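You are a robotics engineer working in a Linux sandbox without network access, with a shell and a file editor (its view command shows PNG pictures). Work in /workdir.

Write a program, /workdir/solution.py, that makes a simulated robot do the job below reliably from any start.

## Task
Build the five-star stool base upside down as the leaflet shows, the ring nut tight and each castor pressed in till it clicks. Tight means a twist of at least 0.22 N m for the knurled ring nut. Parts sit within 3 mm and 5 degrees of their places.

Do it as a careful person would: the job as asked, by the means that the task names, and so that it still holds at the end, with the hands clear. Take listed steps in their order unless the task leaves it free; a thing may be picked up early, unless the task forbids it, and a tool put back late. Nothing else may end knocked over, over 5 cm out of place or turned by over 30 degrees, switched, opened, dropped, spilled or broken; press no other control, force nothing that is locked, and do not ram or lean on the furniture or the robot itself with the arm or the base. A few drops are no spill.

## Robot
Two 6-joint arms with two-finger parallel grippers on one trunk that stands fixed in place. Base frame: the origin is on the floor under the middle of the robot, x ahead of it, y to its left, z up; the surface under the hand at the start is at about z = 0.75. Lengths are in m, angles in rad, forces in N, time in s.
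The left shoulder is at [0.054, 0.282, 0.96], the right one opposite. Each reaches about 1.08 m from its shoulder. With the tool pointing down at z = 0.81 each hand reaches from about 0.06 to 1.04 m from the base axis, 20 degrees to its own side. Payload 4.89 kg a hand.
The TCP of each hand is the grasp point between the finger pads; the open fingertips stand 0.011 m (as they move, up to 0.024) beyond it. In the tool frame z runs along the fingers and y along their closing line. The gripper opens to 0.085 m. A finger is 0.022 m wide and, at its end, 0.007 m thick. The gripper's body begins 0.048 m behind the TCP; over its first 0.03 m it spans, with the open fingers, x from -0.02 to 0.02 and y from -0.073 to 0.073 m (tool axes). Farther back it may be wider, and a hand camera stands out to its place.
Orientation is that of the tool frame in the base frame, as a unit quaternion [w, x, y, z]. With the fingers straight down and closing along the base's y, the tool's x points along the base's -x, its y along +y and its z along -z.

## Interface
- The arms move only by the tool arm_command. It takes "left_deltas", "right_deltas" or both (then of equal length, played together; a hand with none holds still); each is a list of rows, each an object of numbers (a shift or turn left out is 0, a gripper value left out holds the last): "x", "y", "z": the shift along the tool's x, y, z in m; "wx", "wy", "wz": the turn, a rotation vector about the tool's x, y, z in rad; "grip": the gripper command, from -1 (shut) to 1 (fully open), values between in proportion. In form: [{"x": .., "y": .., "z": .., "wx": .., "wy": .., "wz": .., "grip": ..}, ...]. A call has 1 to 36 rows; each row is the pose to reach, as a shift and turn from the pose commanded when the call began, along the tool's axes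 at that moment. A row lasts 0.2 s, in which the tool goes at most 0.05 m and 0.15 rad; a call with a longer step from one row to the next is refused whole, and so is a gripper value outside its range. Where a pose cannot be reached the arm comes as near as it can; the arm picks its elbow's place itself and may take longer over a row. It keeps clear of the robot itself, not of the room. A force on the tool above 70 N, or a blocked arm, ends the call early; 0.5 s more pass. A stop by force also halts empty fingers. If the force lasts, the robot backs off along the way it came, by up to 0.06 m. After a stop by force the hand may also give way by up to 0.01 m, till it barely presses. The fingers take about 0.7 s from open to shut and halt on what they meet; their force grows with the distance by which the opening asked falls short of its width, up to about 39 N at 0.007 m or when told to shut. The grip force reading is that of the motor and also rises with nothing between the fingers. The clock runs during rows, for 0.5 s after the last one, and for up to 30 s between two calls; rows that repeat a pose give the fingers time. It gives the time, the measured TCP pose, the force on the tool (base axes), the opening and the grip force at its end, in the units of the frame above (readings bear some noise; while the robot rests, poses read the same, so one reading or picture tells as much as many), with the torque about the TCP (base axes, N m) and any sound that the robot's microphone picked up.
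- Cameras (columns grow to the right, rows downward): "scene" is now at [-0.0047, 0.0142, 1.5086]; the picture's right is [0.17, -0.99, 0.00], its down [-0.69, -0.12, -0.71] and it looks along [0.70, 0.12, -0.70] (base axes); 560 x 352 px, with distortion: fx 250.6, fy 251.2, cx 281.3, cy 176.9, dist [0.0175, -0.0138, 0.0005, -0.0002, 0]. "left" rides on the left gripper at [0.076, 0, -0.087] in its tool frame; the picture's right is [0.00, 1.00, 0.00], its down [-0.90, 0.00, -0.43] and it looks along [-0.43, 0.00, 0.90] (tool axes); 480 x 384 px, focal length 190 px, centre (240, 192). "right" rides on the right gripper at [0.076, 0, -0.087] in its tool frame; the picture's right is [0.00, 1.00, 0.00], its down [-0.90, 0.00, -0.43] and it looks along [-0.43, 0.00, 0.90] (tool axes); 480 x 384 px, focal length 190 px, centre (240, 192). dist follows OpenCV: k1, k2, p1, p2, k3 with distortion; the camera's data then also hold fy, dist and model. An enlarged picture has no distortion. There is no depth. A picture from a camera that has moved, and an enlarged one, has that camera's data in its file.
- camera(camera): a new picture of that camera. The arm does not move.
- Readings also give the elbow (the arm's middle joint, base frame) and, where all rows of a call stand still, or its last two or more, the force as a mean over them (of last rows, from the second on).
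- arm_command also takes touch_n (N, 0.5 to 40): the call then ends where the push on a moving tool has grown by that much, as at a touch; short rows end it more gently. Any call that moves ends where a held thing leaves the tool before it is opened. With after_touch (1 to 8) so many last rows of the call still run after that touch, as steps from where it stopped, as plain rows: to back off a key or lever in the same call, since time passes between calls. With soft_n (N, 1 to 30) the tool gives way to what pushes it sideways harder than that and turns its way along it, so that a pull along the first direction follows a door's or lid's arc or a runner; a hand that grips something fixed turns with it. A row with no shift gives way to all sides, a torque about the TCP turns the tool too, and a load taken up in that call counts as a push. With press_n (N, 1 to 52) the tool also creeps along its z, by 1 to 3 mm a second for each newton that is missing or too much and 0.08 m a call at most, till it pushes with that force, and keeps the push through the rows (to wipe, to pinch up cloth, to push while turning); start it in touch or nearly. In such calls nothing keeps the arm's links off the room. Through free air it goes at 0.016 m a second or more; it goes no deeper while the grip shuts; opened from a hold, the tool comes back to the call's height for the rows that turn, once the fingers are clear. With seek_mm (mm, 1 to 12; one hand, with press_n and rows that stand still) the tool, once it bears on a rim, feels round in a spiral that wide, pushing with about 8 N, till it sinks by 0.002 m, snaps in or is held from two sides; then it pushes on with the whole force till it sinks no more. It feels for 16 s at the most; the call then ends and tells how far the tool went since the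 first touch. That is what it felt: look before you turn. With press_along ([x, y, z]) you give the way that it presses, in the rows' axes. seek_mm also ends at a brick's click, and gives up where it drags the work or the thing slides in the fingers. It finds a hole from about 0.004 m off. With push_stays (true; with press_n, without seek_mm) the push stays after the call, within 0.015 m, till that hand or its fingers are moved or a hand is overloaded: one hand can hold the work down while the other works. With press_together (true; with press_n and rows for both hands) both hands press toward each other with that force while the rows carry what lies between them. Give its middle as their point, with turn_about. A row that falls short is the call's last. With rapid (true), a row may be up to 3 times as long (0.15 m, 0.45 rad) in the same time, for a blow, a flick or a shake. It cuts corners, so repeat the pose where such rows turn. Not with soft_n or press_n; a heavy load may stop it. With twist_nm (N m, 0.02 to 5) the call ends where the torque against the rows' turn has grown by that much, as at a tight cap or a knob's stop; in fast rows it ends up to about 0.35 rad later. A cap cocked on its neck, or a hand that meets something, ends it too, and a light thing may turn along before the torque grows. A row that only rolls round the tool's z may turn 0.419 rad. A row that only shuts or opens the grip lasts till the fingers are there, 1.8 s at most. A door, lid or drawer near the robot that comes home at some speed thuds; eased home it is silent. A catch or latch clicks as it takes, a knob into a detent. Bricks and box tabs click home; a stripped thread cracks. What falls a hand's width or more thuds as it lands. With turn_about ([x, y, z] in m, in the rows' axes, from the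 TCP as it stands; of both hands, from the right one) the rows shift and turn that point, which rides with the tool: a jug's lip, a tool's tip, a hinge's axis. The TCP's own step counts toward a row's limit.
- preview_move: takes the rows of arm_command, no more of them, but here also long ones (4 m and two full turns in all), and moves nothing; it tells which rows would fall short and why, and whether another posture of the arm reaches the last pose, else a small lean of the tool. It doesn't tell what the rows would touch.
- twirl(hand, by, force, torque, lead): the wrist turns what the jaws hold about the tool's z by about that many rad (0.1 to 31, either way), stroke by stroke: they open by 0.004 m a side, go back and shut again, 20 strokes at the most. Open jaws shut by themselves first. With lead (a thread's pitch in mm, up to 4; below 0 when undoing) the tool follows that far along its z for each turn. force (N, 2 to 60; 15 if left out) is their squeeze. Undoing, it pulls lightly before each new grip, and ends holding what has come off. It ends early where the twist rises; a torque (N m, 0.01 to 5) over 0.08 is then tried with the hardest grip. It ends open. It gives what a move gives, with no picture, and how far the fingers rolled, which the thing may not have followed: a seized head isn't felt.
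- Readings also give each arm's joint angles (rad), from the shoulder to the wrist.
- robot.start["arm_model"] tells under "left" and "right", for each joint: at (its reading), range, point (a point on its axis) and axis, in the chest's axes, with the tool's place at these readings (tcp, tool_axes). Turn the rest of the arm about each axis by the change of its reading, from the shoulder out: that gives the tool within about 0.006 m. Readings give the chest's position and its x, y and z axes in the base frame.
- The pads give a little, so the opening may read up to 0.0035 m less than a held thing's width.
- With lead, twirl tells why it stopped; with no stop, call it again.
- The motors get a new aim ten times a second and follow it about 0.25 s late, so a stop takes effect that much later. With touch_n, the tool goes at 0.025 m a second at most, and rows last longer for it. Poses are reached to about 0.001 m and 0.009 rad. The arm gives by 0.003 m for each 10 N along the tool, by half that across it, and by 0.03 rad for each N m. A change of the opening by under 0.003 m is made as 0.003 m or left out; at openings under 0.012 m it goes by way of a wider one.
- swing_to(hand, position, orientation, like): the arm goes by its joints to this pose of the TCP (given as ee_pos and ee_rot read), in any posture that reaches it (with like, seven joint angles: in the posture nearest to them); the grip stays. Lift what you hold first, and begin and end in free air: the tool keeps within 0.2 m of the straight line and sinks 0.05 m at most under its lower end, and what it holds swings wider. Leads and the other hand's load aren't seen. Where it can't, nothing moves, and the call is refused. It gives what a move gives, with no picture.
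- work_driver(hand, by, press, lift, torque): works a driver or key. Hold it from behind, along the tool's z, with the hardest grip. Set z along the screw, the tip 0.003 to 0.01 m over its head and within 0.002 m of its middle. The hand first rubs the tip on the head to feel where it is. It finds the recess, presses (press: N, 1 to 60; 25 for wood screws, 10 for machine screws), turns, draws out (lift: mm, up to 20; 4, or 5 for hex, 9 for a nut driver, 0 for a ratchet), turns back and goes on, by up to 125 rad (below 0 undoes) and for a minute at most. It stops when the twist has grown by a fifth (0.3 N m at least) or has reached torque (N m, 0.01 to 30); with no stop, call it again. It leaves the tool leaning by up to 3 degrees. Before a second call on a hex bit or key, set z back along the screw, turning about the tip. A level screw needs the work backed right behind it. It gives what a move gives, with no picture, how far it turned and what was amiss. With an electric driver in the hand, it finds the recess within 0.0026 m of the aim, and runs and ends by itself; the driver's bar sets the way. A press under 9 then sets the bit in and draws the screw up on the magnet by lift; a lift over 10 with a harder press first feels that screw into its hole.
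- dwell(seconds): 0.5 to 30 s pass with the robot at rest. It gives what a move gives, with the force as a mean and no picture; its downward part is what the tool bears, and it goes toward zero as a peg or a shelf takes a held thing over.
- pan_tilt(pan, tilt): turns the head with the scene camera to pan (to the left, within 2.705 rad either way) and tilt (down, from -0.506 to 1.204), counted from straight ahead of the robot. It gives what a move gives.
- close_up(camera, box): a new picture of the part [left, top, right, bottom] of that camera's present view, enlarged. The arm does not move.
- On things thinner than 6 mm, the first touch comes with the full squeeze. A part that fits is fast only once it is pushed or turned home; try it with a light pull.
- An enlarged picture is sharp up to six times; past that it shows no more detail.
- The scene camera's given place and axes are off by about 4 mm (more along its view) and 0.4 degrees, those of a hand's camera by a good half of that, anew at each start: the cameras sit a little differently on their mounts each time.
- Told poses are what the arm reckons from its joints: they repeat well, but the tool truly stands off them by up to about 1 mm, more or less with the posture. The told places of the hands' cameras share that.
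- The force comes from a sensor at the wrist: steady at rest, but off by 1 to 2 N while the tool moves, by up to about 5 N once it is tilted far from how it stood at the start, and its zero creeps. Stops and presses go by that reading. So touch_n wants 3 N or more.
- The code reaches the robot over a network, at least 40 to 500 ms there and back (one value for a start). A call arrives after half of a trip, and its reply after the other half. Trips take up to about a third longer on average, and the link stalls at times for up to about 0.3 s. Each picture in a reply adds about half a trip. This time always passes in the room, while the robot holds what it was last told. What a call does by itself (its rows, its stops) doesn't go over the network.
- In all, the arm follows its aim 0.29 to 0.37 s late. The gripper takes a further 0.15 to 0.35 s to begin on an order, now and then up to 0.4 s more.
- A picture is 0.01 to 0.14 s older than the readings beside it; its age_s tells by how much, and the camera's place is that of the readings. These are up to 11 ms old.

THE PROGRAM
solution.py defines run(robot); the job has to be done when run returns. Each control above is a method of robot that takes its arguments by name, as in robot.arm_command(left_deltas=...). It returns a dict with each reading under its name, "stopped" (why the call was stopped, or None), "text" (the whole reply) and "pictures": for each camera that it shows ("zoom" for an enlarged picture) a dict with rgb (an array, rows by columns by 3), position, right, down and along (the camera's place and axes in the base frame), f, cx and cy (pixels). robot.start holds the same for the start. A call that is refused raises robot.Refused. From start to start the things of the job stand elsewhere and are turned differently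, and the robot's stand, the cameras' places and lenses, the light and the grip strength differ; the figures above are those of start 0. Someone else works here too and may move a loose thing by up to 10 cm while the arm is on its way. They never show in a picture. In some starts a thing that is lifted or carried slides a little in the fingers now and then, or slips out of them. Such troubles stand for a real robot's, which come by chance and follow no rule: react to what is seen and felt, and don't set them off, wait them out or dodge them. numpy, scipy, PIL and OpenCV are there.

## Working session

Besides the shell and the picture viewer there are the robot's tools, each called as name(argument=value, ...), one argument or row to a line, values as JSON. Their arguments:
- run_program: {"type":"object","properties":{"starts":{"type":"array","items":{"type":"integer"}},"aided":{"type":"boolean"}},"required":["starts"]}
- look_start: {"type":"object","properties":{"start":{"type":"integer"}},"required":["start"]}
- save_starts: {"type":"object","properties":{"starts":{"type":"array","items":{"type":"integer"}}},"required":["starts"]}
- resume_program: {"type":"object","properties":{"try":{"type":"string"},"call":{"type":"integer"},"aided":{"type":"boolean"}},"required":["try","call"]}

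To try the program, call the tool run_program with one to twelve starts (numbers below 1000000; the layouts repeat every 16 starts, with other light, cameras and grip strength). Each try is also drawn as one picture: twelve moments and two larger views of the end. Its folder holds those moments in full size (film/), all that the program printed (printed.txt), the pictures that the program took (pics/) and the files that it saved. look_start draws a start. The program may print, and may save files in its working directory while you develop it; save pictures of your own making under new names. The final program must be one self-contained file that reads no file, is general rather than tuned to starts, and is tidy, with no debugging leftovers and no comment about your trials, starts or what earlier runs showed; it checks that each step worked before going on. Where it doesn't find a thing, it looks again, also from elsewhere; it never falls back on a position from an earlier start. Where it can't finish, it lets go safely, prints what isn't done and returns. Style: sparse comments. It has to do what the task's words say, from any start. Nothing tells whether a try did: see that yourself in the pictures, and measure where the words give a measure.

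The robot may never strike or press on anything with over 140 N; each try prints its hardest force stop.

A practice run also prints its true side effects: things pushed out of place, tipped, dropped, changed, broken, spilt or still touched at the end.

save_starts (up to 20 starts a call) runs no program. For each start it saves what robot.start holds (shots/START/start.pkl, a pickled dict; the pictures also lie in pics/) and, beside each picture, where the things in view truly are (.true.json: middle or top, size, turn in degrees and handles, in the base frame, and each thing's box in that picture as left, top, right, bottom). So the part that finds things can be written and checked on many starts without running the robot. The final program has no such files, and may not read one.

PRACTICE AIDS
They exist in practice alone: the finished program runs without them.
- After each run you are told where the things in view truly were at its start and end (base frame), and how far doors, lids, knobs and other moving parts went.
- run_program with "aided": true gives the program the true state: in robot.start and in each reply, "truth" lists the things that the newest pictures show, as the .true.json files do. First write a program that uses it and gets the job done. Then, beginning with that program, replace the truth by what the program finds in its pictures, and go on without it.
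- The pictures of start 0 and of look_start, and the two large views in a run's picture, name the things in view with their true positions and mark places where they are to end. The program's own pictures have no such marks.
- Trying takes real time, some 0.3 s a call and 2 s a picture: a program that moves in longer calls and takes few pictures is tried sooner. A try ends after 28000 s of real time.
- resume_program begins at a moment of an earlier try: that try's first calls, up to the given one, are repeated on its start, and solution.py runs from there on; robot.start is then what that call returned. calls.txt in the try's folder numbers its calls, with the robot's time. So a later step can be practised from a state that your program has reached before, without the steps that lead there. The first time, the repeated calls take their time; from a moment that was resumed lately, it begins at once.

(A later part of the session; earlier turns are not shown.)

```bash
cd /workdir && ls && ls src dev && wc -l src/* && cat src/10_geom.py src/20_shapes.py
```

```text
build.py
dev
pics
runs
shots
solution.py
src
start0
stats.py
tools_truth.py
why.sh
dev:
P1.pkl
P2.pkl
P3.pkl
base.py
cp.py
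dimfit.py
dry.py
e1.py
ed.py
f1.py
f2.py
f3.py
f4.py
f5.py
f6.py
found
full.py
hooks.py
mounts.pkl
off.py
p1.py
p2.py
p3.py
p4.py
rec.py
s1.py
s2.py
s3.py
s4.py
s5.py
sheet.py
shots.py
sol.py
t1.py
t2.py
t3.py
t4.py
t5.py
t6.py
t7.py
t8.py
t9.py
v0.py
v1.py
v2.py

src:
10_geom.py
20_shapes.py
30_vision.py
40_bench.py
50_arm.py
60_plan.py
70_job.py
   93 src/10_geom.py
  261 src/20_shapes.py
  309 src/30_vision.py
  140 src/40_bench.py
  137 src/50_arm.py
  232 src/60_plan.py
  416 src/70_job.py
 1588 total
"""Builds the five-star stool base: hub, legs, plate, ring nut, sleeves, castors.

Parts are found and measured by fitting edge models to the hand cameras' pictures.
Lengths are in mm, angles in rad, and poses are 4 x 4 matrices in the base frame.
"""
from collections import namedtuple
from functools import cached_property, reduce
from itertools import cycle, product

import cv2
import numpy as np
from numpy.linalg import inv, norm
from scipy.spatial.transform import Rotation

X, Y, Z = np.eye(3)
DEG = np.pi / 180
TABLE = 750.0
BOARD = 9.0


# ---------------------------------------------------------------- geometry

def shift(*offset):
    pose = np.eye(4)
    pose[:3, 3] = np.hstack(offset)
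    return pose


def turn(vector):
    pose = np.eye(4)
    pose[:3, :3] = cv2.Rodrigues(np.array(vector, float))[0]
    return pose


def frame(x, y, z, origin):
    pose = np.eye(4)
    pose[:3] = np.column_stack([x, y, z, origin])
    return pose


def apply(pose, points):
    """Points carried by one pose or by each of a stack of poses."""
    moved = np.asarray(points) @ np.swapaxes(pose[..., :3, :3], -1, -2)
    return moved + (pose[..., None, :3, 3] if np.ndim(points) > 1 else pose[..., :3, 3])


def about(point, vector):
    return shift(point) @ turn(vector) @ shift(-np.asarray(point))


def rotvec(pose):
    return Rotation.from_matrix(pose[:3, :3]).as_rotvec()


def unit(v):
    return v / (norm(v, axis=-1, keepdims=True) + 1e-12)


def bend(a, b):
    """The shortest turn from one direction to another."""
    return unit(np.cross(a, b)) * np.arccos(np.clip(a @ b, -1, 1))


def attitude_of(pose):
    return shift(-pose[:3, 3]) @ pose


def level(angle):
    return np.array([np.cos(angle), np.sin(angle), 0])


def tilt_of(pose):
    return np.arccos(np.clip(pose[..., 2, 2], -1, 1))


def spins(step, span=360):
    return [turn(Z * a * DEG) for a in np.arange(0, span, step)]


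def leans(*angles):
    return [np.eye(4)] + [turn(level(a * DEG) * b * DEG) for b in angles for a in range(0, 360, 45)]


def around(point, radius):
    return point + radius * unit(np.array(list(product((-1.0, 0, 1), repeat=3))))


def disc(radius, step):
    side = np.arange(-(radius // step), radius // step + 1) * step
    x, y = np.meshgrid(side, side)
    return np.dstack([x, y, 0.0 * x])[np.hypot(x, y) <= radius]


# ---------------------------------------------------------------- part models

def slab(v, low, high):
    return np.abs(v - (low + high) / 2) - (high - low) / 2


def common(*distances):
    return reduce(np.maximum, distances)


def joined(*distances):
    return reduce(np.minimum, distances)


def radial(x, y):
    return np.sqrt(x * x + y * y)


def ring(radius, z, x=0, y=0, arc=(0, 360), spacing=2.0):
    count = max(int((arc[1] - arc[0]) * DEG * radius / spacing), 20)
    a = np.linspace(*arc, count, endpoint=False) * DEG
    return np.column_stack([x + radius * np.cos(a), y + radius * np.sin(a), z + 0 * a,
                            -np.sin(a), np.cos(a), 0 * a])


def line(*corners, spacing=2.0):
    rows = []
    for p, q in zip(np.array(corners, float), np.array(corners[1:], float)):
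        count = max(int(norm(q - p) / spacing), 2)
        part = (np.arange(count)[:, None] + 0.7) / (count + 0.4)
        rows.append(np.hstack([p + part * (q - p), np.tile(unit(q - p), (count, 1))]))
    return np.vstack(rows)


def placed(pose, edges):
    edges = np.vstack(edges)
    return np.hstack([apply(pose, edges[:, :3]), edges[:, 3:] @ pose[:3, :3].T])


def mirrored(*edges):
    return [*edges, placed(np.diag([1.0, -1, 1, 1]), edges)]


class Shape:
    """A rigid part: a distance function, sharp edges (point, tangent), and the blunt edges and round
    flanks that show in profile only. Twins are turns after which it looks much the same as it lies, ups
    are the axes that may stand plumb, and its stroke is how far it goes into its seat."""
    RAY = np.cumsum(np.geomspace(0.8, 5, 48)).astype(np.float32)
    blunt = flanks = twins = ()
    round, ups = False, (Z,)
    rests = (np.eye(4),)
    yaws = (np.eye(4),)
    grain, cover, sure = 3.0, 0.25, 0.55
    stroke = 0.0

    def __init__(self):
        self.edges = np.vstack(self.edges)
        self.middle = np.array(self.middle, float)
        self.radius = norm(self.edges[:, :3] - self.middle, axis=1).max()
        _, first = np.unique(self.edges[:, :3] // 7, axis=0, return_index=True)
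        self.hull = self.edges[first, :3]
        self.sketches = {}

    def hides(self, points, eye):
        points = points.astype(np.float32)
        ray = unit(eye.astype(np.float32) - points)
        steps = self.RAY[self.RAY < 1.5 * self.radius]
        x, y, z = (points[:, k, None] + ray[:, k, None] * steps for k in range(3))
        return (self.solid(x, y, z) < -0.2).any(axis=1)

    def outline(self, eye):
        """The edges that show from a point given in the part's own frame."""
        edges = [self.edges]
        for edge in self.blunt:
            edges.append(edge[self.solid(*(edge[:, :3] + 1.5 * unit(edge[:, :3] - eye)).T) > -0.15])
        for pose, radius, low, high in self.flanks:
            x, y, _ = apply(inv(pose), eye)
            half = np.arccos(min(radius / (np.hypot(x, y) + 1e-9), 1))
            for side in (-half, half):
                foot = radius * level(np.arctan2(y, x) + side)
                edge = placed(pose, [line(foot + Z * low, foot + Z * high, spacing=1.2)])
                edges.append(edge[self.solid(*edge[:, :3].T) < 0.5])
        edges = np.vstack(edges)
        edges = edges[np.abs((unit(eye - edges[:, :3]) * edges[:, 3:]).sum(axis=1)) < 0.96]
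        return edges[~self.hides(edges[:, :3], eye)]

    def sketch(self, eye):
        """A thinned outline, shared between nearby viewpoints."""
        offset = eye - self.middle
        key = (*np.round(unit(offset) * 6).astype(int), round(2 * np.log(norm(offset))))
        if key not in self.sketches:
            edges = self.outline(eye)
            edges = edges if len(edges) > 20 else self.edges
            self.sketches[key] = edges[np.linspace(0, len(edges) - 1, 110).astype(int)]
        return self.sketches[key]

    def distance(self, pose, points):
        local = (points - pose[:3, 3]) @ pose[:3, :3]
        return self.solid(local[..., 0], local[..., 1], local[..., 2])

    def bottom(self, pose):
        return apply(pose, self.edges[:, :3])[:, 2].min()


class Hub(Shape):
    name, colours, middle, yaws = 'hub', ('dark',), (0, 0, 36), spins(6, 72)
    edges = [placed(spin, mirrored(
        line((27.24, 0, 36), (27.24, 11.4, 36), (39.1, 11.4, 36), (39.1, 6.5, 36),
             (52.36, 6.5, 36), (52.36, 30.3, 36), (48.69, 35.37, 36)),
        line((52.36, 0, 1.6), (52.36, 30.3, 1.6), (48.69, 35.37, 1.6), spacing=3),
        line((52.36, 6.5, 6), (52.36, 6.5, 35), spacing=4))) for spin in spins(72)]
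    edges += [ring(18.67, 65.8)]

    @staticmethod
    def solid(x, y, z):
        r = radial(x, y)
        a = np.abs((np.arctan2(y, x) + 36 * DEG) % (72 * DEG) - 36 * DEG)
        u, v = r * np.cos(a), r * np.sin(a)
        body = common(u - 52.36, r * np.cos(a - 36 * DEG) - 60.18, slab(z, 0, 36))
        slot = common(4 - z, 27.24 - u, joined(v - 6.5, common(u - 39.1, v - 11.4)))
        return joined(common(body, -slot), common(r - 22.4, r + z - 86, slab(z, 0, 65.8)))


class Leg(Shape):
    """Its frame is the hub's when it sits in the first slot."""
    name, colours, middle, yaws = 'leg', ('dark', 'light'), (118, 0, 28), spins(4)
    flanks = [(shift(193, 0, 0), 15.25, 4, 32)]
    grain, stroke = 4.0, 33.5

    def __init__(self):
        def rim(x, inset=0.0, drop=0.0):
            return x, self.half_width(x) - inset, self.height(x) - drop

        half = [line((27.7, 0, 36), (27.7, 10.95, 36), (38.7, 10.95, 36), (38.7, 6.05, 36),
                     (53.2, 6.05, 36), rim(53.2), spacing=1.2),
                line(rim(53.2, drop=1), rim(177, drop=1), spacing=4),
                line((27.7, 10.95, 9), (27.7, 10.95, 36), spacing=3),
                line((53.2, 14.6, 33), (53.2, 14.6, 0), (177, 9.5, 0), spacing=8)]
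        for near in 59.56 + 28.69 * np.arange(4):
            a, b = rim(near, 2.67), rim(near + 24.54, 2.67)
            half.append(line((a[0], 0, a[2]), a, b, (b[0], 0, b[2]), spacing=2.5))
        self.edges = mirrored(*half) + [ring(15.35, 33.8, 193, spacing=1.2), ring(8.0, 33.3, 193)]
        super().__init__()

    @staticmethod
    def half_width(x):
        return 14.64 - 0.04167 * (x - 53)

    @staticmethod
    def height(x):
        return 35.9 - 0.0913 * (x - 53)

    def solid(self, x, y, z):
        v = np.abs(y)
        tee = joined(common(slab(x, 27.7, 38.7), v - 10.95), common(slab(x, 30, 56), v - 6.05))
        beam = common(slab(x, 53.2, 181), v - self.half_width(x), z - self.height(x) + 1, -z)
        boss = common(slab(radial(x - 193, y), 8.3, 15.25), slab(z, 0, 33.8))
        return joined(common(tee, slab(z, 5, 36)), beam, boss)


class Plate(Shape):
    name, colours, middle, round = 'retaining plate', ('light', 'wood'), (0, 0, 10), True
    stroke = 30.0
    edges = [ring(48.45, 4.2), ring(48.45, 0, spacing=6), ring(27.7, 16), ring(22.86, 16),
             ring(22.86, 1.4)]

    @staticmethod
    def solid(x, y, z):
        r = radial(x, y)
        return joined(common(slab(r, 22.86, 48.45), slab(z, 0, 4.2)),
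                      common(slab(r, 22.86, 27.7), slab(z, 0, 16)))


class Nut(Shape):
    name, colours, middle, round = 'ring nut', ('red',), (0, 0, 8), True
    stroke = 14.0
    edges = [ring(28.17, 15.4), ring(22.6, 15.4), ring(22.6, 1.5), ring(28.17, 0.5, spacing=4)]

    @staticmethod
    def solid(x, y, z):
        return common(slab(radial(x, y), 22.6, 28.17), slab(z, 0, 15.4))


class Sleeve(Shape):
    name, colours, middle, round = 'sleeve', ('light',), (0, 0, 15), True
    rests = [np.eye(4)] + [spin @ turn(Y * 80 * DEG) for spin in spins(15)] + [turn(Y * np.pi)]
    edges = [ring(11.5, 23.5, spacing=1.2), ring(11.5, 20, spacing=1.5), ring(5.7, 22.6, spacing=1.2),
             ring(7.7, 0.6, spacing=1.2)]
    flanks = [(np.eye(4), 8.0, 2.5, 20)]
    grain, stroke = 2.0, 20.0

    @staticmethod
    def solid(x, y, z):
        r = radial(x, y)
        outer = joined(common(r - 8, r - z - 7.1, slab(z, 0, 23)), common(r - 11.5, slab(z, 20, 23.5)))
        return common(outer, 5.7 + np.maximum(z - 22.6, 0) - r)


class Castor(Shape):
    """Its origin is the stem's tip; the stem runs along z and the wheels trail along x."""
    name, colours, middle, yaws = 'castor', ('dark',), (16, 0, 58.1), spins(12)
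    stroke, ups = 19.1, (Y, -Y, Z)
    AXLE = frame(Z, -X, -Y, middle)
    rests = [turn(X * 90 * DEG), turn(X * -90 * DEG), turn(Y * 108 * DEG), turn(Y * -73 * DEG)]
    twins = [turn(Y * a * DEG) @ flip for a in range(0, 360, 4) for flip in spins(180)]
    edges = mirrored(placed(AXLE, [
        ring(15.86, 24.5, spacing=3), ring(20.86, 24.5), ring(23.4, 6.86), ring(29.3, 21.1, arc=(98, 256)),
        line((-4, 29, 0), (-4, 29, 21), spacing=1.5), line((-7.1, -28.4, 0), (-7.1, -28.4, 21), spacing=1.5),
        line((-3.6, 26, 0), (-3.6, 26, 21)), line((-6.4, -25.4, 0), (-6.4, -25.4, 21))]))
    edges += [ring(4.2, 0), ring(9, 19.1), ring(9, 21.6)]
    blunt = mirrored(placed(AXLE, [ring(23.44, 24.5), ring(24.88, 23.05), ring(24.88, 8.3)]))
    blunt += [ring(5.4, 1.2, spacing=0.8)]
    flanks = [(AXLE, 24.9, 9, 22), (AXLE, 24.9, -22, -9), (AXLE, 29.3, -21, 21),
              (np.eye(4), 5.45, 2, 18), (np.eye(4), 9.15, 22, 32)]

    @staticmethod
    def solid(x, y, z):
        r, q, v = radial(x - 16, z - 58.1), radial(x, y), np.abs(y)
        wheels = common(r - 24.88, slab(v, 6.86, 24.5), (r + np.abs(v - 15.68) - 32.25) * 0.7)
        hood = common(slab(r, 26.2, 29.3), v - 21.1, z + 0.054 * x - 53.4)
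        stem = joined(common(q - 5.4, q - z - 4.2, slab(z, 0, 30)), common(q - 9, slab(z, 19.1, 42)))
        return joined(wheels, hood, stem, common(r - 20, v - 7))


class Board(Shape):
    """A plywood board with round posts, each given as x, y, radius and height."""
    colours, middle, grain = ('wood',), (0, 0, BOARD), 6.0
    yaws = [turn(Z * a * DEG) for a in range(-40, 41, 2)]

    def __init__(self, name, length, posts):
        self.name, self.half, self.posts = name, (length / 2, 107.3), posts
        a, b = self.half
        self.edges = mirrored(line((a, 0, BOARD), (a, b, BOARD), (-a, b, BOARD), (-a, 0, BOARD), spacing=5))
        self.edges += [ring(radius, height, x, y)[::2] for x, y, radius, height in posts if radius > 10]
        super().__init__()

    def solid(self, x, y, z):
        posts = [common(radial(x - a, y - b) - radius, z - height) for a, b, radius, height in self.posts]
        return joined(common(np.abs(x) - self.half[0], np.abs(y) - self.half[1], z - BOARD), *posts)

    def bottom(self, pose):
        return pose[2, 3]


class Leaflet(Shape):
    name, colours, middle, grain, yaws = 'leaflet', ('light',), (10, 0, 17), 8.0, Board.yaws
    edges = mirrored(line((0, 0, 0), (0, 212, 0), (60, 212, 104), spacing=6))

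    @staticmethod
    def solid(x, y, z):
        return common(slab(x, 0, 191), np.abs(y) - 212, z - 262, 0.5 * z - 0.866 * x)


HUB, LEG, PLATE, NUT, SLEEVE, CASTOR, LEAFLET = Hub(), Leg(), Plate(), Nut(), Sleeve(), Castor(), Leaflet()
KIT = {HUB: 1, LEG: 5, PLATE: 1, NUT: 1, SLEEVE: 5, CASTOR: 5}
HOLDERS = [(-149.5 + 70 * k, 20 if k % 2 else -51.5, 11.5, 27.0) for k in range(5)]
LEG_BOARD = Board('leg board', 410, [(151, 41, 11.5, 19.0)])
CASTOR_BOARD = Board('castor board', 369, HOLDERS + [(-149 + 67.5 * k, 76.5, 5, 17.0) for k in range(5)])
```

```bash
cd /workdir && cat src/30_vision.py src/40_bench.py
```

```text
# ---------------------------------------------------------------- vision

Match = namedtuple('Match', 'pose score')
CHROMA = {'green': (-0.17, -0.11), 'wood': (0.1, -0.25), 'grey': (0.0, 0.0), 'red': (0.6, -0.08),
          'orange': (0.38, -0.45), 'blue': (-0.18, 0.28)}
FREE = (20, 20, 20, 0.3, 0.3, 0.3)
NEAR = (20, 20, 2.5, 0.3, 0.3, 0.3)
LEVEL = (20, 20, 2.5, 0.0002, 0.0002, 0.3)
FLAT = (20, 20, 0.3, 0.0002, 0.0002, 0.3)
STEADY = (0.6, 0.6, 0.3, 0.0002, 0.0002, 0.3)
BINS = 12


class View:
    """One picture of a hand's camera."""

    def __init__(self, picture, hand):
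        self.rgb, self.f, self.hand = np.asarray(picture['rgb'], np.float32), picture['f'], hand
        self.centre = np.array([picture['cx'], picture['cy']]) - 0.5
        self.size = np.array(self.rgb.shape[1::-1])
        self.told = camera_pose(picture)
        self.screens = []
        self.maps = {}

    @property
    def pose(self):
        return self.told @ self.hand.mount

    @property
    def eye(self):
        return self.pose[:3, 3]

    def project(self, points):
        pose = self.pose
        local = (points - pose[:3, 3]) @ pose[:3, :3]
        return local[..., :2] / np.maximum(local[..., 2:], 1) * self.f + self.centre

    def ground(self, pixels, height):
        rays = np.column_stack([(pixels - self.centre) / self.f, np.ones(len(pixels))]) @ self.pose[:3, :3].T
        return self.eye + rays * (height - self.eye[2]) / np.minimum(rays[:, 2:], -0.01)

    def inset(self, points):
        pixels = self.project(points)
        return np.minimum(pixels, self.size - 1 - pixels).min(axis=-1)

    def scale(self, points):
        return self.f / np.maximum((points - self.eye) @ self.pose[:3, 2], 1)

    def merit(self, points, shape):
        """How well a part at these places shows: large, and not cut off."""
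        whole = self.inset(points) / self.scale(points) / min(0.85 * shape.radius, 80)
        return self.f / norm(points - self.eye, axis=-1) ** 2 * np.clip(whole, 0, 1) ** 4

    def screened(self, points):
        """Which points lie behind the fingers or another known thing."""
        hidden = np.zeros(len(points), bool)
        rays = unit(self.eye - points)
        for shape, pose in self.screens:
            offset = apply(pose, shape.middle) - points
            along = (offset * rays).sum(axis=1)
            near = (norm(offset - rays * along[:, None], axis=1) < shape.radius) & (along > -shape.radius)
            if near.any():
                steps = np.maximum(along[near, None] + np.arange(-shape.radius, shape.radius, 3), 2.5)
                probes = points[near, None] + rays[near, None] * steps[..., None]
                hidden[near] |= (shape.distance(pose, probes) < np.minimum(steps / 10 - 0.5, 0.7)).any(axis=1)
        return hidden

    @cached_property
    def gradient(self):
        soft = cv2.GaussianBlur(np.sqrt(self.rgb + 4) * 16, (0, 0), 0.8)
        return cv2.Sobel(soft, -1, 1, 0) / 8, cv2.Sobel(soft, -1, 0, 1) / 8

    @cached_property
    def noise(self):
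        return max(2.5, 3.2 * np.percentile(norm(np.dstack(self.gradient), axis=2), 25))

    @cached_property
    def tones(self):
        soft = np.log(cv2.GaussianBlur(self.rgb, (0, 0), 1.0) + 6)
        return soft[..., 1], soft[..., ::2] - soft[..., 1:2]

    def cast(self):
        """The camera's colour cast, from the green of the bench."""
        chroma = self.tones[1].reshape(-1, 2)
        greenness = np.minimum(-chroma[:, 0], -chroma[:, 1])
        return np.median(chroma[greenness > np.percentile(greenness, 82)], axis=0) - CHROMA['green']

    @cached_property
    def colours(self):
        light, chroma = self.tones
        kind = norm(chroma[..., None, :] - self.hand.cast - np.float32([*CHROMA.values()]), axis=3).argmin(axis=2)
        masks = {name: kind == k for k, name in enumerate(CHROMA)}
        bench = kind < 2
        light = light - np.median((light - 0.15 * kind)[bench] if bench.any() else light)
        masks['dark'], masks['light'] = masks['grey'] & (light < 0.05), masks['grey'] & (light > -0.1)
        return masks

    def share(self, colours, points, width):
        """How much of a patch of that width round each point has one of the colours."""
        mask = np.any([self.colours[c] for c in colours], axis=0).astype(np.float32)
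        side = int(width * self.scale(points.mean(axis=0))) | 1
        u, v = np.clip(np.rint(self.project(points)), 0, self.size - 1).astype(int).T
        return cv2.blur(mask, (side, side))[v, u]

    def nearness(self, blur):
        """For each edge direction, how near each pixel is to such an edge; -1 beyond the picture."""
        blur = 1.4 ** round(np.log(max(blur, 1)) / np.log(1.4))
        if blur not in self.maps:
            gx, gy = self.gradient
            strongest = (gx * gx + gy * gy).argmax(axis=2)[..., None]
            gx, gy = (np.take_along_axis(g, strongest, 2)[..., 0] for g in (gx, gy))
            found = cv2.Canny(np.int16(gx * 50), np.int16(gy * 50), 30 * self.noise, 50 * self.noise,
                              L2gradient=True) > 0
            angle = np.arctan2(gy, gx) / np.pi * BINS
            maps = []
            for k in range(BINS):
                alike = found & (np.abs((angle - k + BINS / 2) % BINS - BINS / 2) < 1.3)
                near = np.exp(-0.5 * (cv2.distanceTransform(np.uint8(~alike), cv2.DIST_L2, 3).clip(0, 99) / blur) ** 2)
                maps.append(np.pad(np.int8(near * 100), 1, constant_values=-1))
            self.maps[blur] = np.array(maps)
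        return self.maps[blur]

    def edges_near(self, pixels, normals, reach):
        """The offset along each normal to the likeliest edge, and whether there is one."""
        steps = np.linspace(-reach, reach, 2 * int(min(4 * reach, 24)) + 1)
        probes = (pixels[:, None] + normals[:, None] * steps[:, None]).astype(np.float32)
        gx, gy = (cv2.remap(g, probes, None, cv2.INTER_CUBIC) for g in self.gradient)
        nx, ny = normals.T[..., None, None]
        across, along = norm(gx * nx + gy * ny, axis=2), norm(gy * nx - gx * ny, axis=2)
        peak = (across > self.noise) & (along < 0.5 * across)
        peak[:, 1:-1] &= (across[:, 1:-1] >= across[:, :-2]) & (across[:, 1:-1] > across[:, 2:])
        peak[:, [0, -1]] = False
        merit = peak * np.sqrt(across) * np.exp(-(steps / reach) ** 2)
        return steps[merit.argmax(axis=1)], peak.any(axis=1)

    def visible(self, shape, pose):
        edges = shape.outline(apply(inv(pose), self.eye))
        edges = edges[self.inset(apply(pose, edges[:, :3])) > 3]
        return edges[~self.screened(apply(pose, edges[:, :3]))]

    def trace(self, pose, edges):
        points = apply(pose, edges[:, :3])
        pixels = self.project(points)
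        tangents = unit(self.project(points + 0.1 * edges[:, 3:] @ pose[:3, :3].T) - pixels)
        return points, pixels, tangents[:, ::-1] * (-1, 1)


def camera_pose(picture):
    axes = np.column_stack([picture[k] for k in ('right', 'down', 'along')])
    return frame(*Rotation.from_matrix(axes).as_matrix().T, np.array(picture['position']) * 1000)


def best_views(views, shape, pose):
    """The view that shows the part best, and that camera's more enlarged ones that show its middle."""
    middle = apply(pose, shape.middle)
    best = max(views, key=lambda view: view.merit(middle, shape))
    return [best] + [view for view in views if view.hand is best.hand and view.f > 1.5 * best.f and view.inset(middle) > 0]


def support(shape, pose, views):
    """The share of the part's outline that the pictures confirm."""
    hits = [np.zeros(3)]
    for view in views:
        edges = view.visible(shape, pose)
        if len(edges):
            points, pixels, normals = view.trace(pose, edges)
            hits.append(view.edges_near(pixels, normals, max(1.3, 0.55 * view.scale(points[0])))[1])
    return np.hstack(hits).mean()


def misfit(view, pose, edges, pivot, reach):
    """Edge errors in pixels, and their slopes by a move of the part and by one of the camera."""
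    points, pixels, normals = view.trace(pose, edges)
    reach = max(reach * view.scale(pivot), 1.8)
    offsets, found = view.edges_near(pixels, normals, reach)
    axes = view.pose[:3, :3]
    local = (points - view.eye) @ axes
    slope = np.column_stack([normals, -(normals * local[:, :2]).sum(axis=1) / local[:, 2]]) * view.f / local[:, 2:]
    by_part = np.hstack([slope @ axes.T, np.cross(points - pivot, slope @ axes.T)])
    by_camera = -np.hstack([slope, np.cross(local, slope)])
    return np.column_stack([offsets, 0 * offsets + 0.22 * reach, by_part, by_camera])[found]


def solve(rows, spread, drift):
    """A robust least-squares step, held to a prior of that spread from which it has drifted so far."""
    offsets, widths, slopes = rows[:, 0], rows[:, 1], rows[:, 2:2 + len(spread)]
    stiffness = (1.5 / np.array(spread)) ** 2
    step = np.zeros(len(spread))
    for power in (0.5, 1, 1, 1, 2, 2):
        weights = (1 + ((offsets - slopes @ step) / widths) ** 2) ** -power
        step = np.linalg.solve(slopes.T @ (slopes * weights[:, None]) + np.diag(stiffness),
                               slopes.T @ (weights * offsets) - stiffness * drift)
    return step


def fit(shape, pose, views, spread=FREE, reaches=(3, 2.5, 2, 1.5, 1, 1, 0.6, 0.5)):
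    drift = np.zeros(6)
    for k, reach in enumerate(reaches):
        if k % 3 == 0:
            seen = [(view, view.visible(shape, pose)) for view in views]
        pivot = apply(pose, shape.middle)
        rows = [misfit(view, pose, edges, pivot, reach) for view, edges in seen if len(edges)]
        if not rows:
            return Match(pose, 0.0)
        step = solve(np.vstack(rows), spread, drift)
        drift += step
        pose = shift(step[:3]) @ about(pivot, step[3:]) @ pose
    return Match(pose, support(shape, pose, views))


def fit_mount(shape, poses, views):
    """Corrects the mount of the camera, so that the poses of one part in these views agree."""
    hand, pose = views[0].hand, poses[0]
    for reach, tolerance in (0.6, 100), (1, 1), (0.6, 1), (0.5, 1):
        pivot, rows = apply(pose, shape.middle), []
        for own, view in zip(poses, views):
            rows.append(misfit(view, own, view.visible(shape, own), pivot, reach))
            rows[-1][:, 0] += rows[-1][:, 2:8] @ np.r_[apply(own, shape.middle) - pivot, rotvec(own @ inv(pose))]
            rows[-1][:, 1] *= tolerance
        drift = np.r_[np.zeros(6), hand.mount[:3, 3], rotvec(hand.mount)]
        step = solve(np.vstack(rows), FREE + (2.5, 2.5, 5, 0.005, 0.005, 0.005), drift)
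        pose = shift(step[:3]) @ about(pivot, step[3:6]) @ pose
        poses = [pose] * len(views)
        hand.mount = hand.mount @ shift(step[6:9]) @ turn(step[9:])
    return Match(pose, support(shape, pose, views))


def rank(shape, view, attitude, places, blur):
    """How well the outline matches with the part's middle at each of these nearby places."""
    centre = places.mean(axis=0)
    pose = shift(centre) @ attitude @ shift(-shape.middle)
    edges = shape.sketch(apply(inv(pose), view.eye))
    points, _, normals = view.trace(pose, edges)
    maps = view.nearness(blur * view.scale(centre))
    bins = np.rint(np.arctan2(normals[:, 1], normals[:, 0]) / np.pi * BINS).astype(np.int32) % BINS
    axes = view.pose[:3, :3]
    body, moves = np.float32((points - view.eye) @ axes), np.float32((places - centre) @ axes)
    zoom = np.float32(view.f) / (moves[:, 2:] + body[:, 2])
    u, v = (((moves[:, k, None] + body[:, k]) * zoom + np.float32(view.centre[k] + 1.5))
            .clip(0, int(view.size[k]) + 1).astype(np.int32) for k in (0, 1))
    values = maps.take((bins * maps.shape[1] + v) * maps.shape[2] + u)
    return values.sum(axis=1) / np.maximum((values >= 0).sum(axis=1), 0.8 * len(edges)) / 100


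def propose(shape, view, trials, blur):
    """Rough matches, best first, from (attitude, places) trials."""
    rough = []
    for attitude, places in trials:
        scores = rank(shape, view, attitude, places, blur)
        rough.append(Match(shift(places[scores.argmax()]) @ attitude @ shift(-shape.middle), scores.max()))
    return sorted(rough, key=lambda match: -match.score)


def apart(shape, a, b):
    """How far two poses of a part differ, in mm at its ends."""
    ends = shape.middle + shape.radius * np.array([Z, -Z] if shape.round else [X, -X, Y, Z])
    return norm(apply(a, ends) - apply(b, ends), axis=1).max()


def distinct(shape, matches, count):
    kept = []
    for match in matches:
        if all(apart(shape, match.pose, other.pose) > 0.15 * shape.radius + 2 for other in kept):
            kept.append(match)
            if len(kept) == count:
                break
    return kept


def best_of(matches):
    return max(matches, key=lambda match: match.score, default=Match(None, 0.0))


def track(shape, views, attitudes, places, spread=FREE, tries=3):
    """The best match among these attitudes and places of the part's middle, refined."""
    rough = propose(shape, views[0], [(attitude, places) for attitude in attitudes], 0.45 * shape.grain)
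    return best_of(fit(shape, match.pose, views, spread) for match in distinct(shape, rough, tries))


def settle(shape, match, views, spread=FREE):
    """Improves a match by trying tilts, turns and shifts round it, as far as the spread allows."""
    free = spread[3] > 0.1
    yaws = (0,) if shape.round else (0, -5 / shape.radius, 5 / shape.radius)
    tilts = leans(7, 16) if free else leans()
    for _ in range(3):
        if match.score > 0.88:
            break
        middle = apply(match.pose, shape.middle)
        attitudes = [lean @ turn(Z * yaw) @ attitude_of(match.pose) for lean in tilts for yaw in yaws]
        depths = (0, -5, 5) if spread is FREE else (0,)
        places = np.vstack([middle + disc(10, 0.6 * shape.grain) + unit(middle - views[0].eye) * d for d in depths])
        twins = shape.twins if middle[2] < TABLE + 50 else ()
        twin = track(shape, views, [attitude_of(match.pose) @ twin for twin in twins], middle[None], spread, 4)
        before, match = match, best_of([match, track(shape, views, attitudes, places, spread, 4)])
        if twin.score > match.score + 0.03:
            match = twin
        if match.score < before.score + 0.02:
            break
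    return match


def flattened(shape, match, views):
    """The match made level, where the pictures bear that out as well."""
    up = max((match.pose[:3, :3] @ up for up in shape.ups), key=lambda v: v[2])
    middle, attitude = apply(match.pose, shape.middle), turn(bend(up, Z)) @ attitude_of(match.pose)
    flat = track(shape, views, [attitude], middle + disc(5, 1), LEVEL)
    return flat if flat.score > match.score - 0.04 else match


# ---------------------------------------------------------------- what lies on the bench

class Thing:
    def __init__(self, shape, pose):
        self.shape, self.pose = shape, pose
        self.seat, self.home = None, False

    @property
    def middle(self):
        return apply(self.pose, self.shape.middle)


class Bench:
    """The known things, and the search for those that are missing."""
    AREA = (510, 1140), (-460, 900)

    def __init__(self):
        self.things, self.mishaps = [], []

    def all(self, *shapes):
        return [thing for thing in self.things if thing.shape in shapes]

    def loose(self, *shapes):
        return [thing for thing in self.all(*shapes) if thing.seat is None]

    def seated(self, *shapes):
        return [thing for thing in self.all(*shapes) if thing.seat]

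    def failures(self, thing):
        """How often work on a thing at this place has failed."""
        return sum(norm(place - thing.middle) < 20 for place in self.mishaps)

    def floor(self, points):
        probes = points * (1, 1, 0) + Z * TABLE
        raised = [board.shape.distance(board.pose, probes) < 0 for board in self.all(LEG_BOARD, CASTOR_BOARD)]
        return TABLE + BOARD * np.any(raised, axis=0) + 0 * points[..., 2]

    def room(self, points, skip=(), radii=0.0):
        """The distance from each point to the nearest thing, reckoned up to 40 mm."""
        room = np.minimum(points[..., 2] - TABLE, 40 + radii)
        for thing in self.things:
            if thing not in skip:
                offsets = points - thing.middle
                near = np.einsum('...i,...i', offsets, offsets) < (1.2 * thing.shape.radius + 40 + radii) ** 2
                if near.any():
                    room[near] = np.minimum(room[near], thing.shape.distance(thing.pose, points[near]))
        return room - radii

    def cells(self, shape, views):
        """Patches of the bench where the colours allow the part, each with its best view."""
        grid = np.meshgrid(*(np.arange(*span, shape.grain) for span in self.AREA), 0.0)
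        places = np.stack(grid, axis=-1).reshape(-1, 3)
        places[:, 2] = self.floor(places) - shape.bottom(shape.rests[0] @ shift(-shape.middle))
        for board in self.all(LEG_BOARD) if shape is LEAFLET else ():
            places = places[places[:, 0] > board.middle[0] + 150]
        choice = np.argmax([view.merit(places, shape) for view in views], axis=0)
        for k, view in enumerate(views):
            mine = places[(choice == k) & (view.inset(places) > 8)]
            if len(mine):
                inner = view.share(shape.colours, mine, min(2 * shape.radius, 56))
                outer = view.share(shape.colours, mine, 5 * shape.radius)
                mine = mine[(inner > shape.cover) & (outer < 0.7)]
            for other in self.all(*KIT, LEAFLET) if shape in KIT else self.all(LEG_BOARD):
                mine = mine[other.shape.distance(other.pose, mine) > 1.6 * shape.grain]
            labels = (mine[:, :2] // (16 * shape.grain)) @ (1000, 1)
            for label in np.unique(labels):
                yield view, mine[labels == label]

    def trials(self, shape, places):
        """The ways in which the part can rest at these places."""
        ground = places * (1, 1, 0) + self.floor(places)[:, None] * Z
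        for rest in shape.rests:
            raised = ground - Z * shape.bottom(rest @ shift(-shape.middle))
            for yaw in shape.yaws:
                yield yaw @ rest, raised
        if shape is CASTOR:
            for hole in self.holes():
                if norm((places - hole)[:, :2], axis=1).min() < 22:
                    for yaw in shape.yaws:
                        yield yaw, hole + apply(yaw, shape.middle) + disc(6, 2)

    def holes(self):
        """Where the tip of an upright castor can be."""
        return ([apply(board.pose, (x, y, 12)) for board in self.all(CASTOR_BOARD) for x, y, *_ in HOLDERS]
                + [apply(sleeve.pose, Z * 7) for sleeve in self.seated(SLEEVE)])

    def find(self, shape, count, views):
        """Adds parts of that shape from the views until there are so many."""
        if len(self.all(shape)) >= count:
            return True
        rough = []
        for view, places in self.cells(shape, views):
            for match in distinct(shape, propose(shape, view, self.trials(shape, places), 0.5 * shape.grain), 2):
                rough.append((match, best_views(views, shape, match.pose)))
        rough.sort(key=lambda entry: -entry[0].score)
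        spread = NEAR if shape in KIT else FLAT
        reaches = shape.grain * np.array([1.3, 1, 0.8, 0.6, 0.5, 0.4, 0.3, 0.2])
        fine = [(fit(shape, match.pose, seen, spread, reaches), seen) for match, seen in rough[:8 + 8 * count]]
        fine.sort(key=lambda entry: 0.05 * self.failures(Thing(shape, entry[0].pose)) - entry[0].score)
        for match, seen in fine:
            if len(self.all(shape)) < count and match.score > 0.3 and self.vacant(shape, match.pose):
                if shape in KIT:
                    match = flattened(shape, settle(shape, match, seen, NEAR), seen)
                log('  cand', shape.name, apply(match.pose, shape.middle).round(), round(tilt_of(match.pose) / DEG), round(match.score, 2))  # DEV
                if match.score > shape.sure and self.vacant(shape, match.pose):
                    self.things.append(Thing(shape, match.pose))
        return len(self.all(shape)) == count

    def vacant(self, shape, pose):
        points = apply(pose, shape.hull)
        return all(np.mean(other.shape.distance(other.pose, points) < 1) < 0.2
                   and norm(other.middle - apply(pose, shape.middle)) > 15 for other in self.all(*KIT))

    def follow_star(self, view):
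        """Moves what is built so far to where the view shows it."""
        star, core = self.seated(*KIT), self.seated(PLATE) or self.seated(HUB)
        shape, middle = core[0].shape, core[0].middle
        match = best_of(track(shape, [view], shape.yaws, middle + spot + disc(45, 3), FLAT, 2) for spot in disc(125, 60))
        if match.score < 0.5:
            return False

        def fitness(angle):
            move = shift(apply(match.pose, shape.middle)[:2] - middle[:2], 0) @ about(middle, Z * angle)
            return sum(rank(part.shape, view, attitude_of(move @ part.pose), apply(move, [part.middle]), 3)[0]
                       for part in star), move

        move = max(map(fitness, np.arange(-36, 36) * DEG), key=lambda entry: entry[0])[1]
        log('  star', match.score, apply(move, middle) - middle, rotvec(move)[2] / DEG)  # DEV
        for part in star:
            part.pose = move @ part.pose
        return True

    def displace(self, thing, pose):
        """Gives a thing a new pose; what sits in it goes along."""
        for other in self.seated(*KIT):
            if other.seat.parent is thing:
                self.displace(other, pose @ inv(thing.pose) @ other.pose)
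        thing.pose = pose
```

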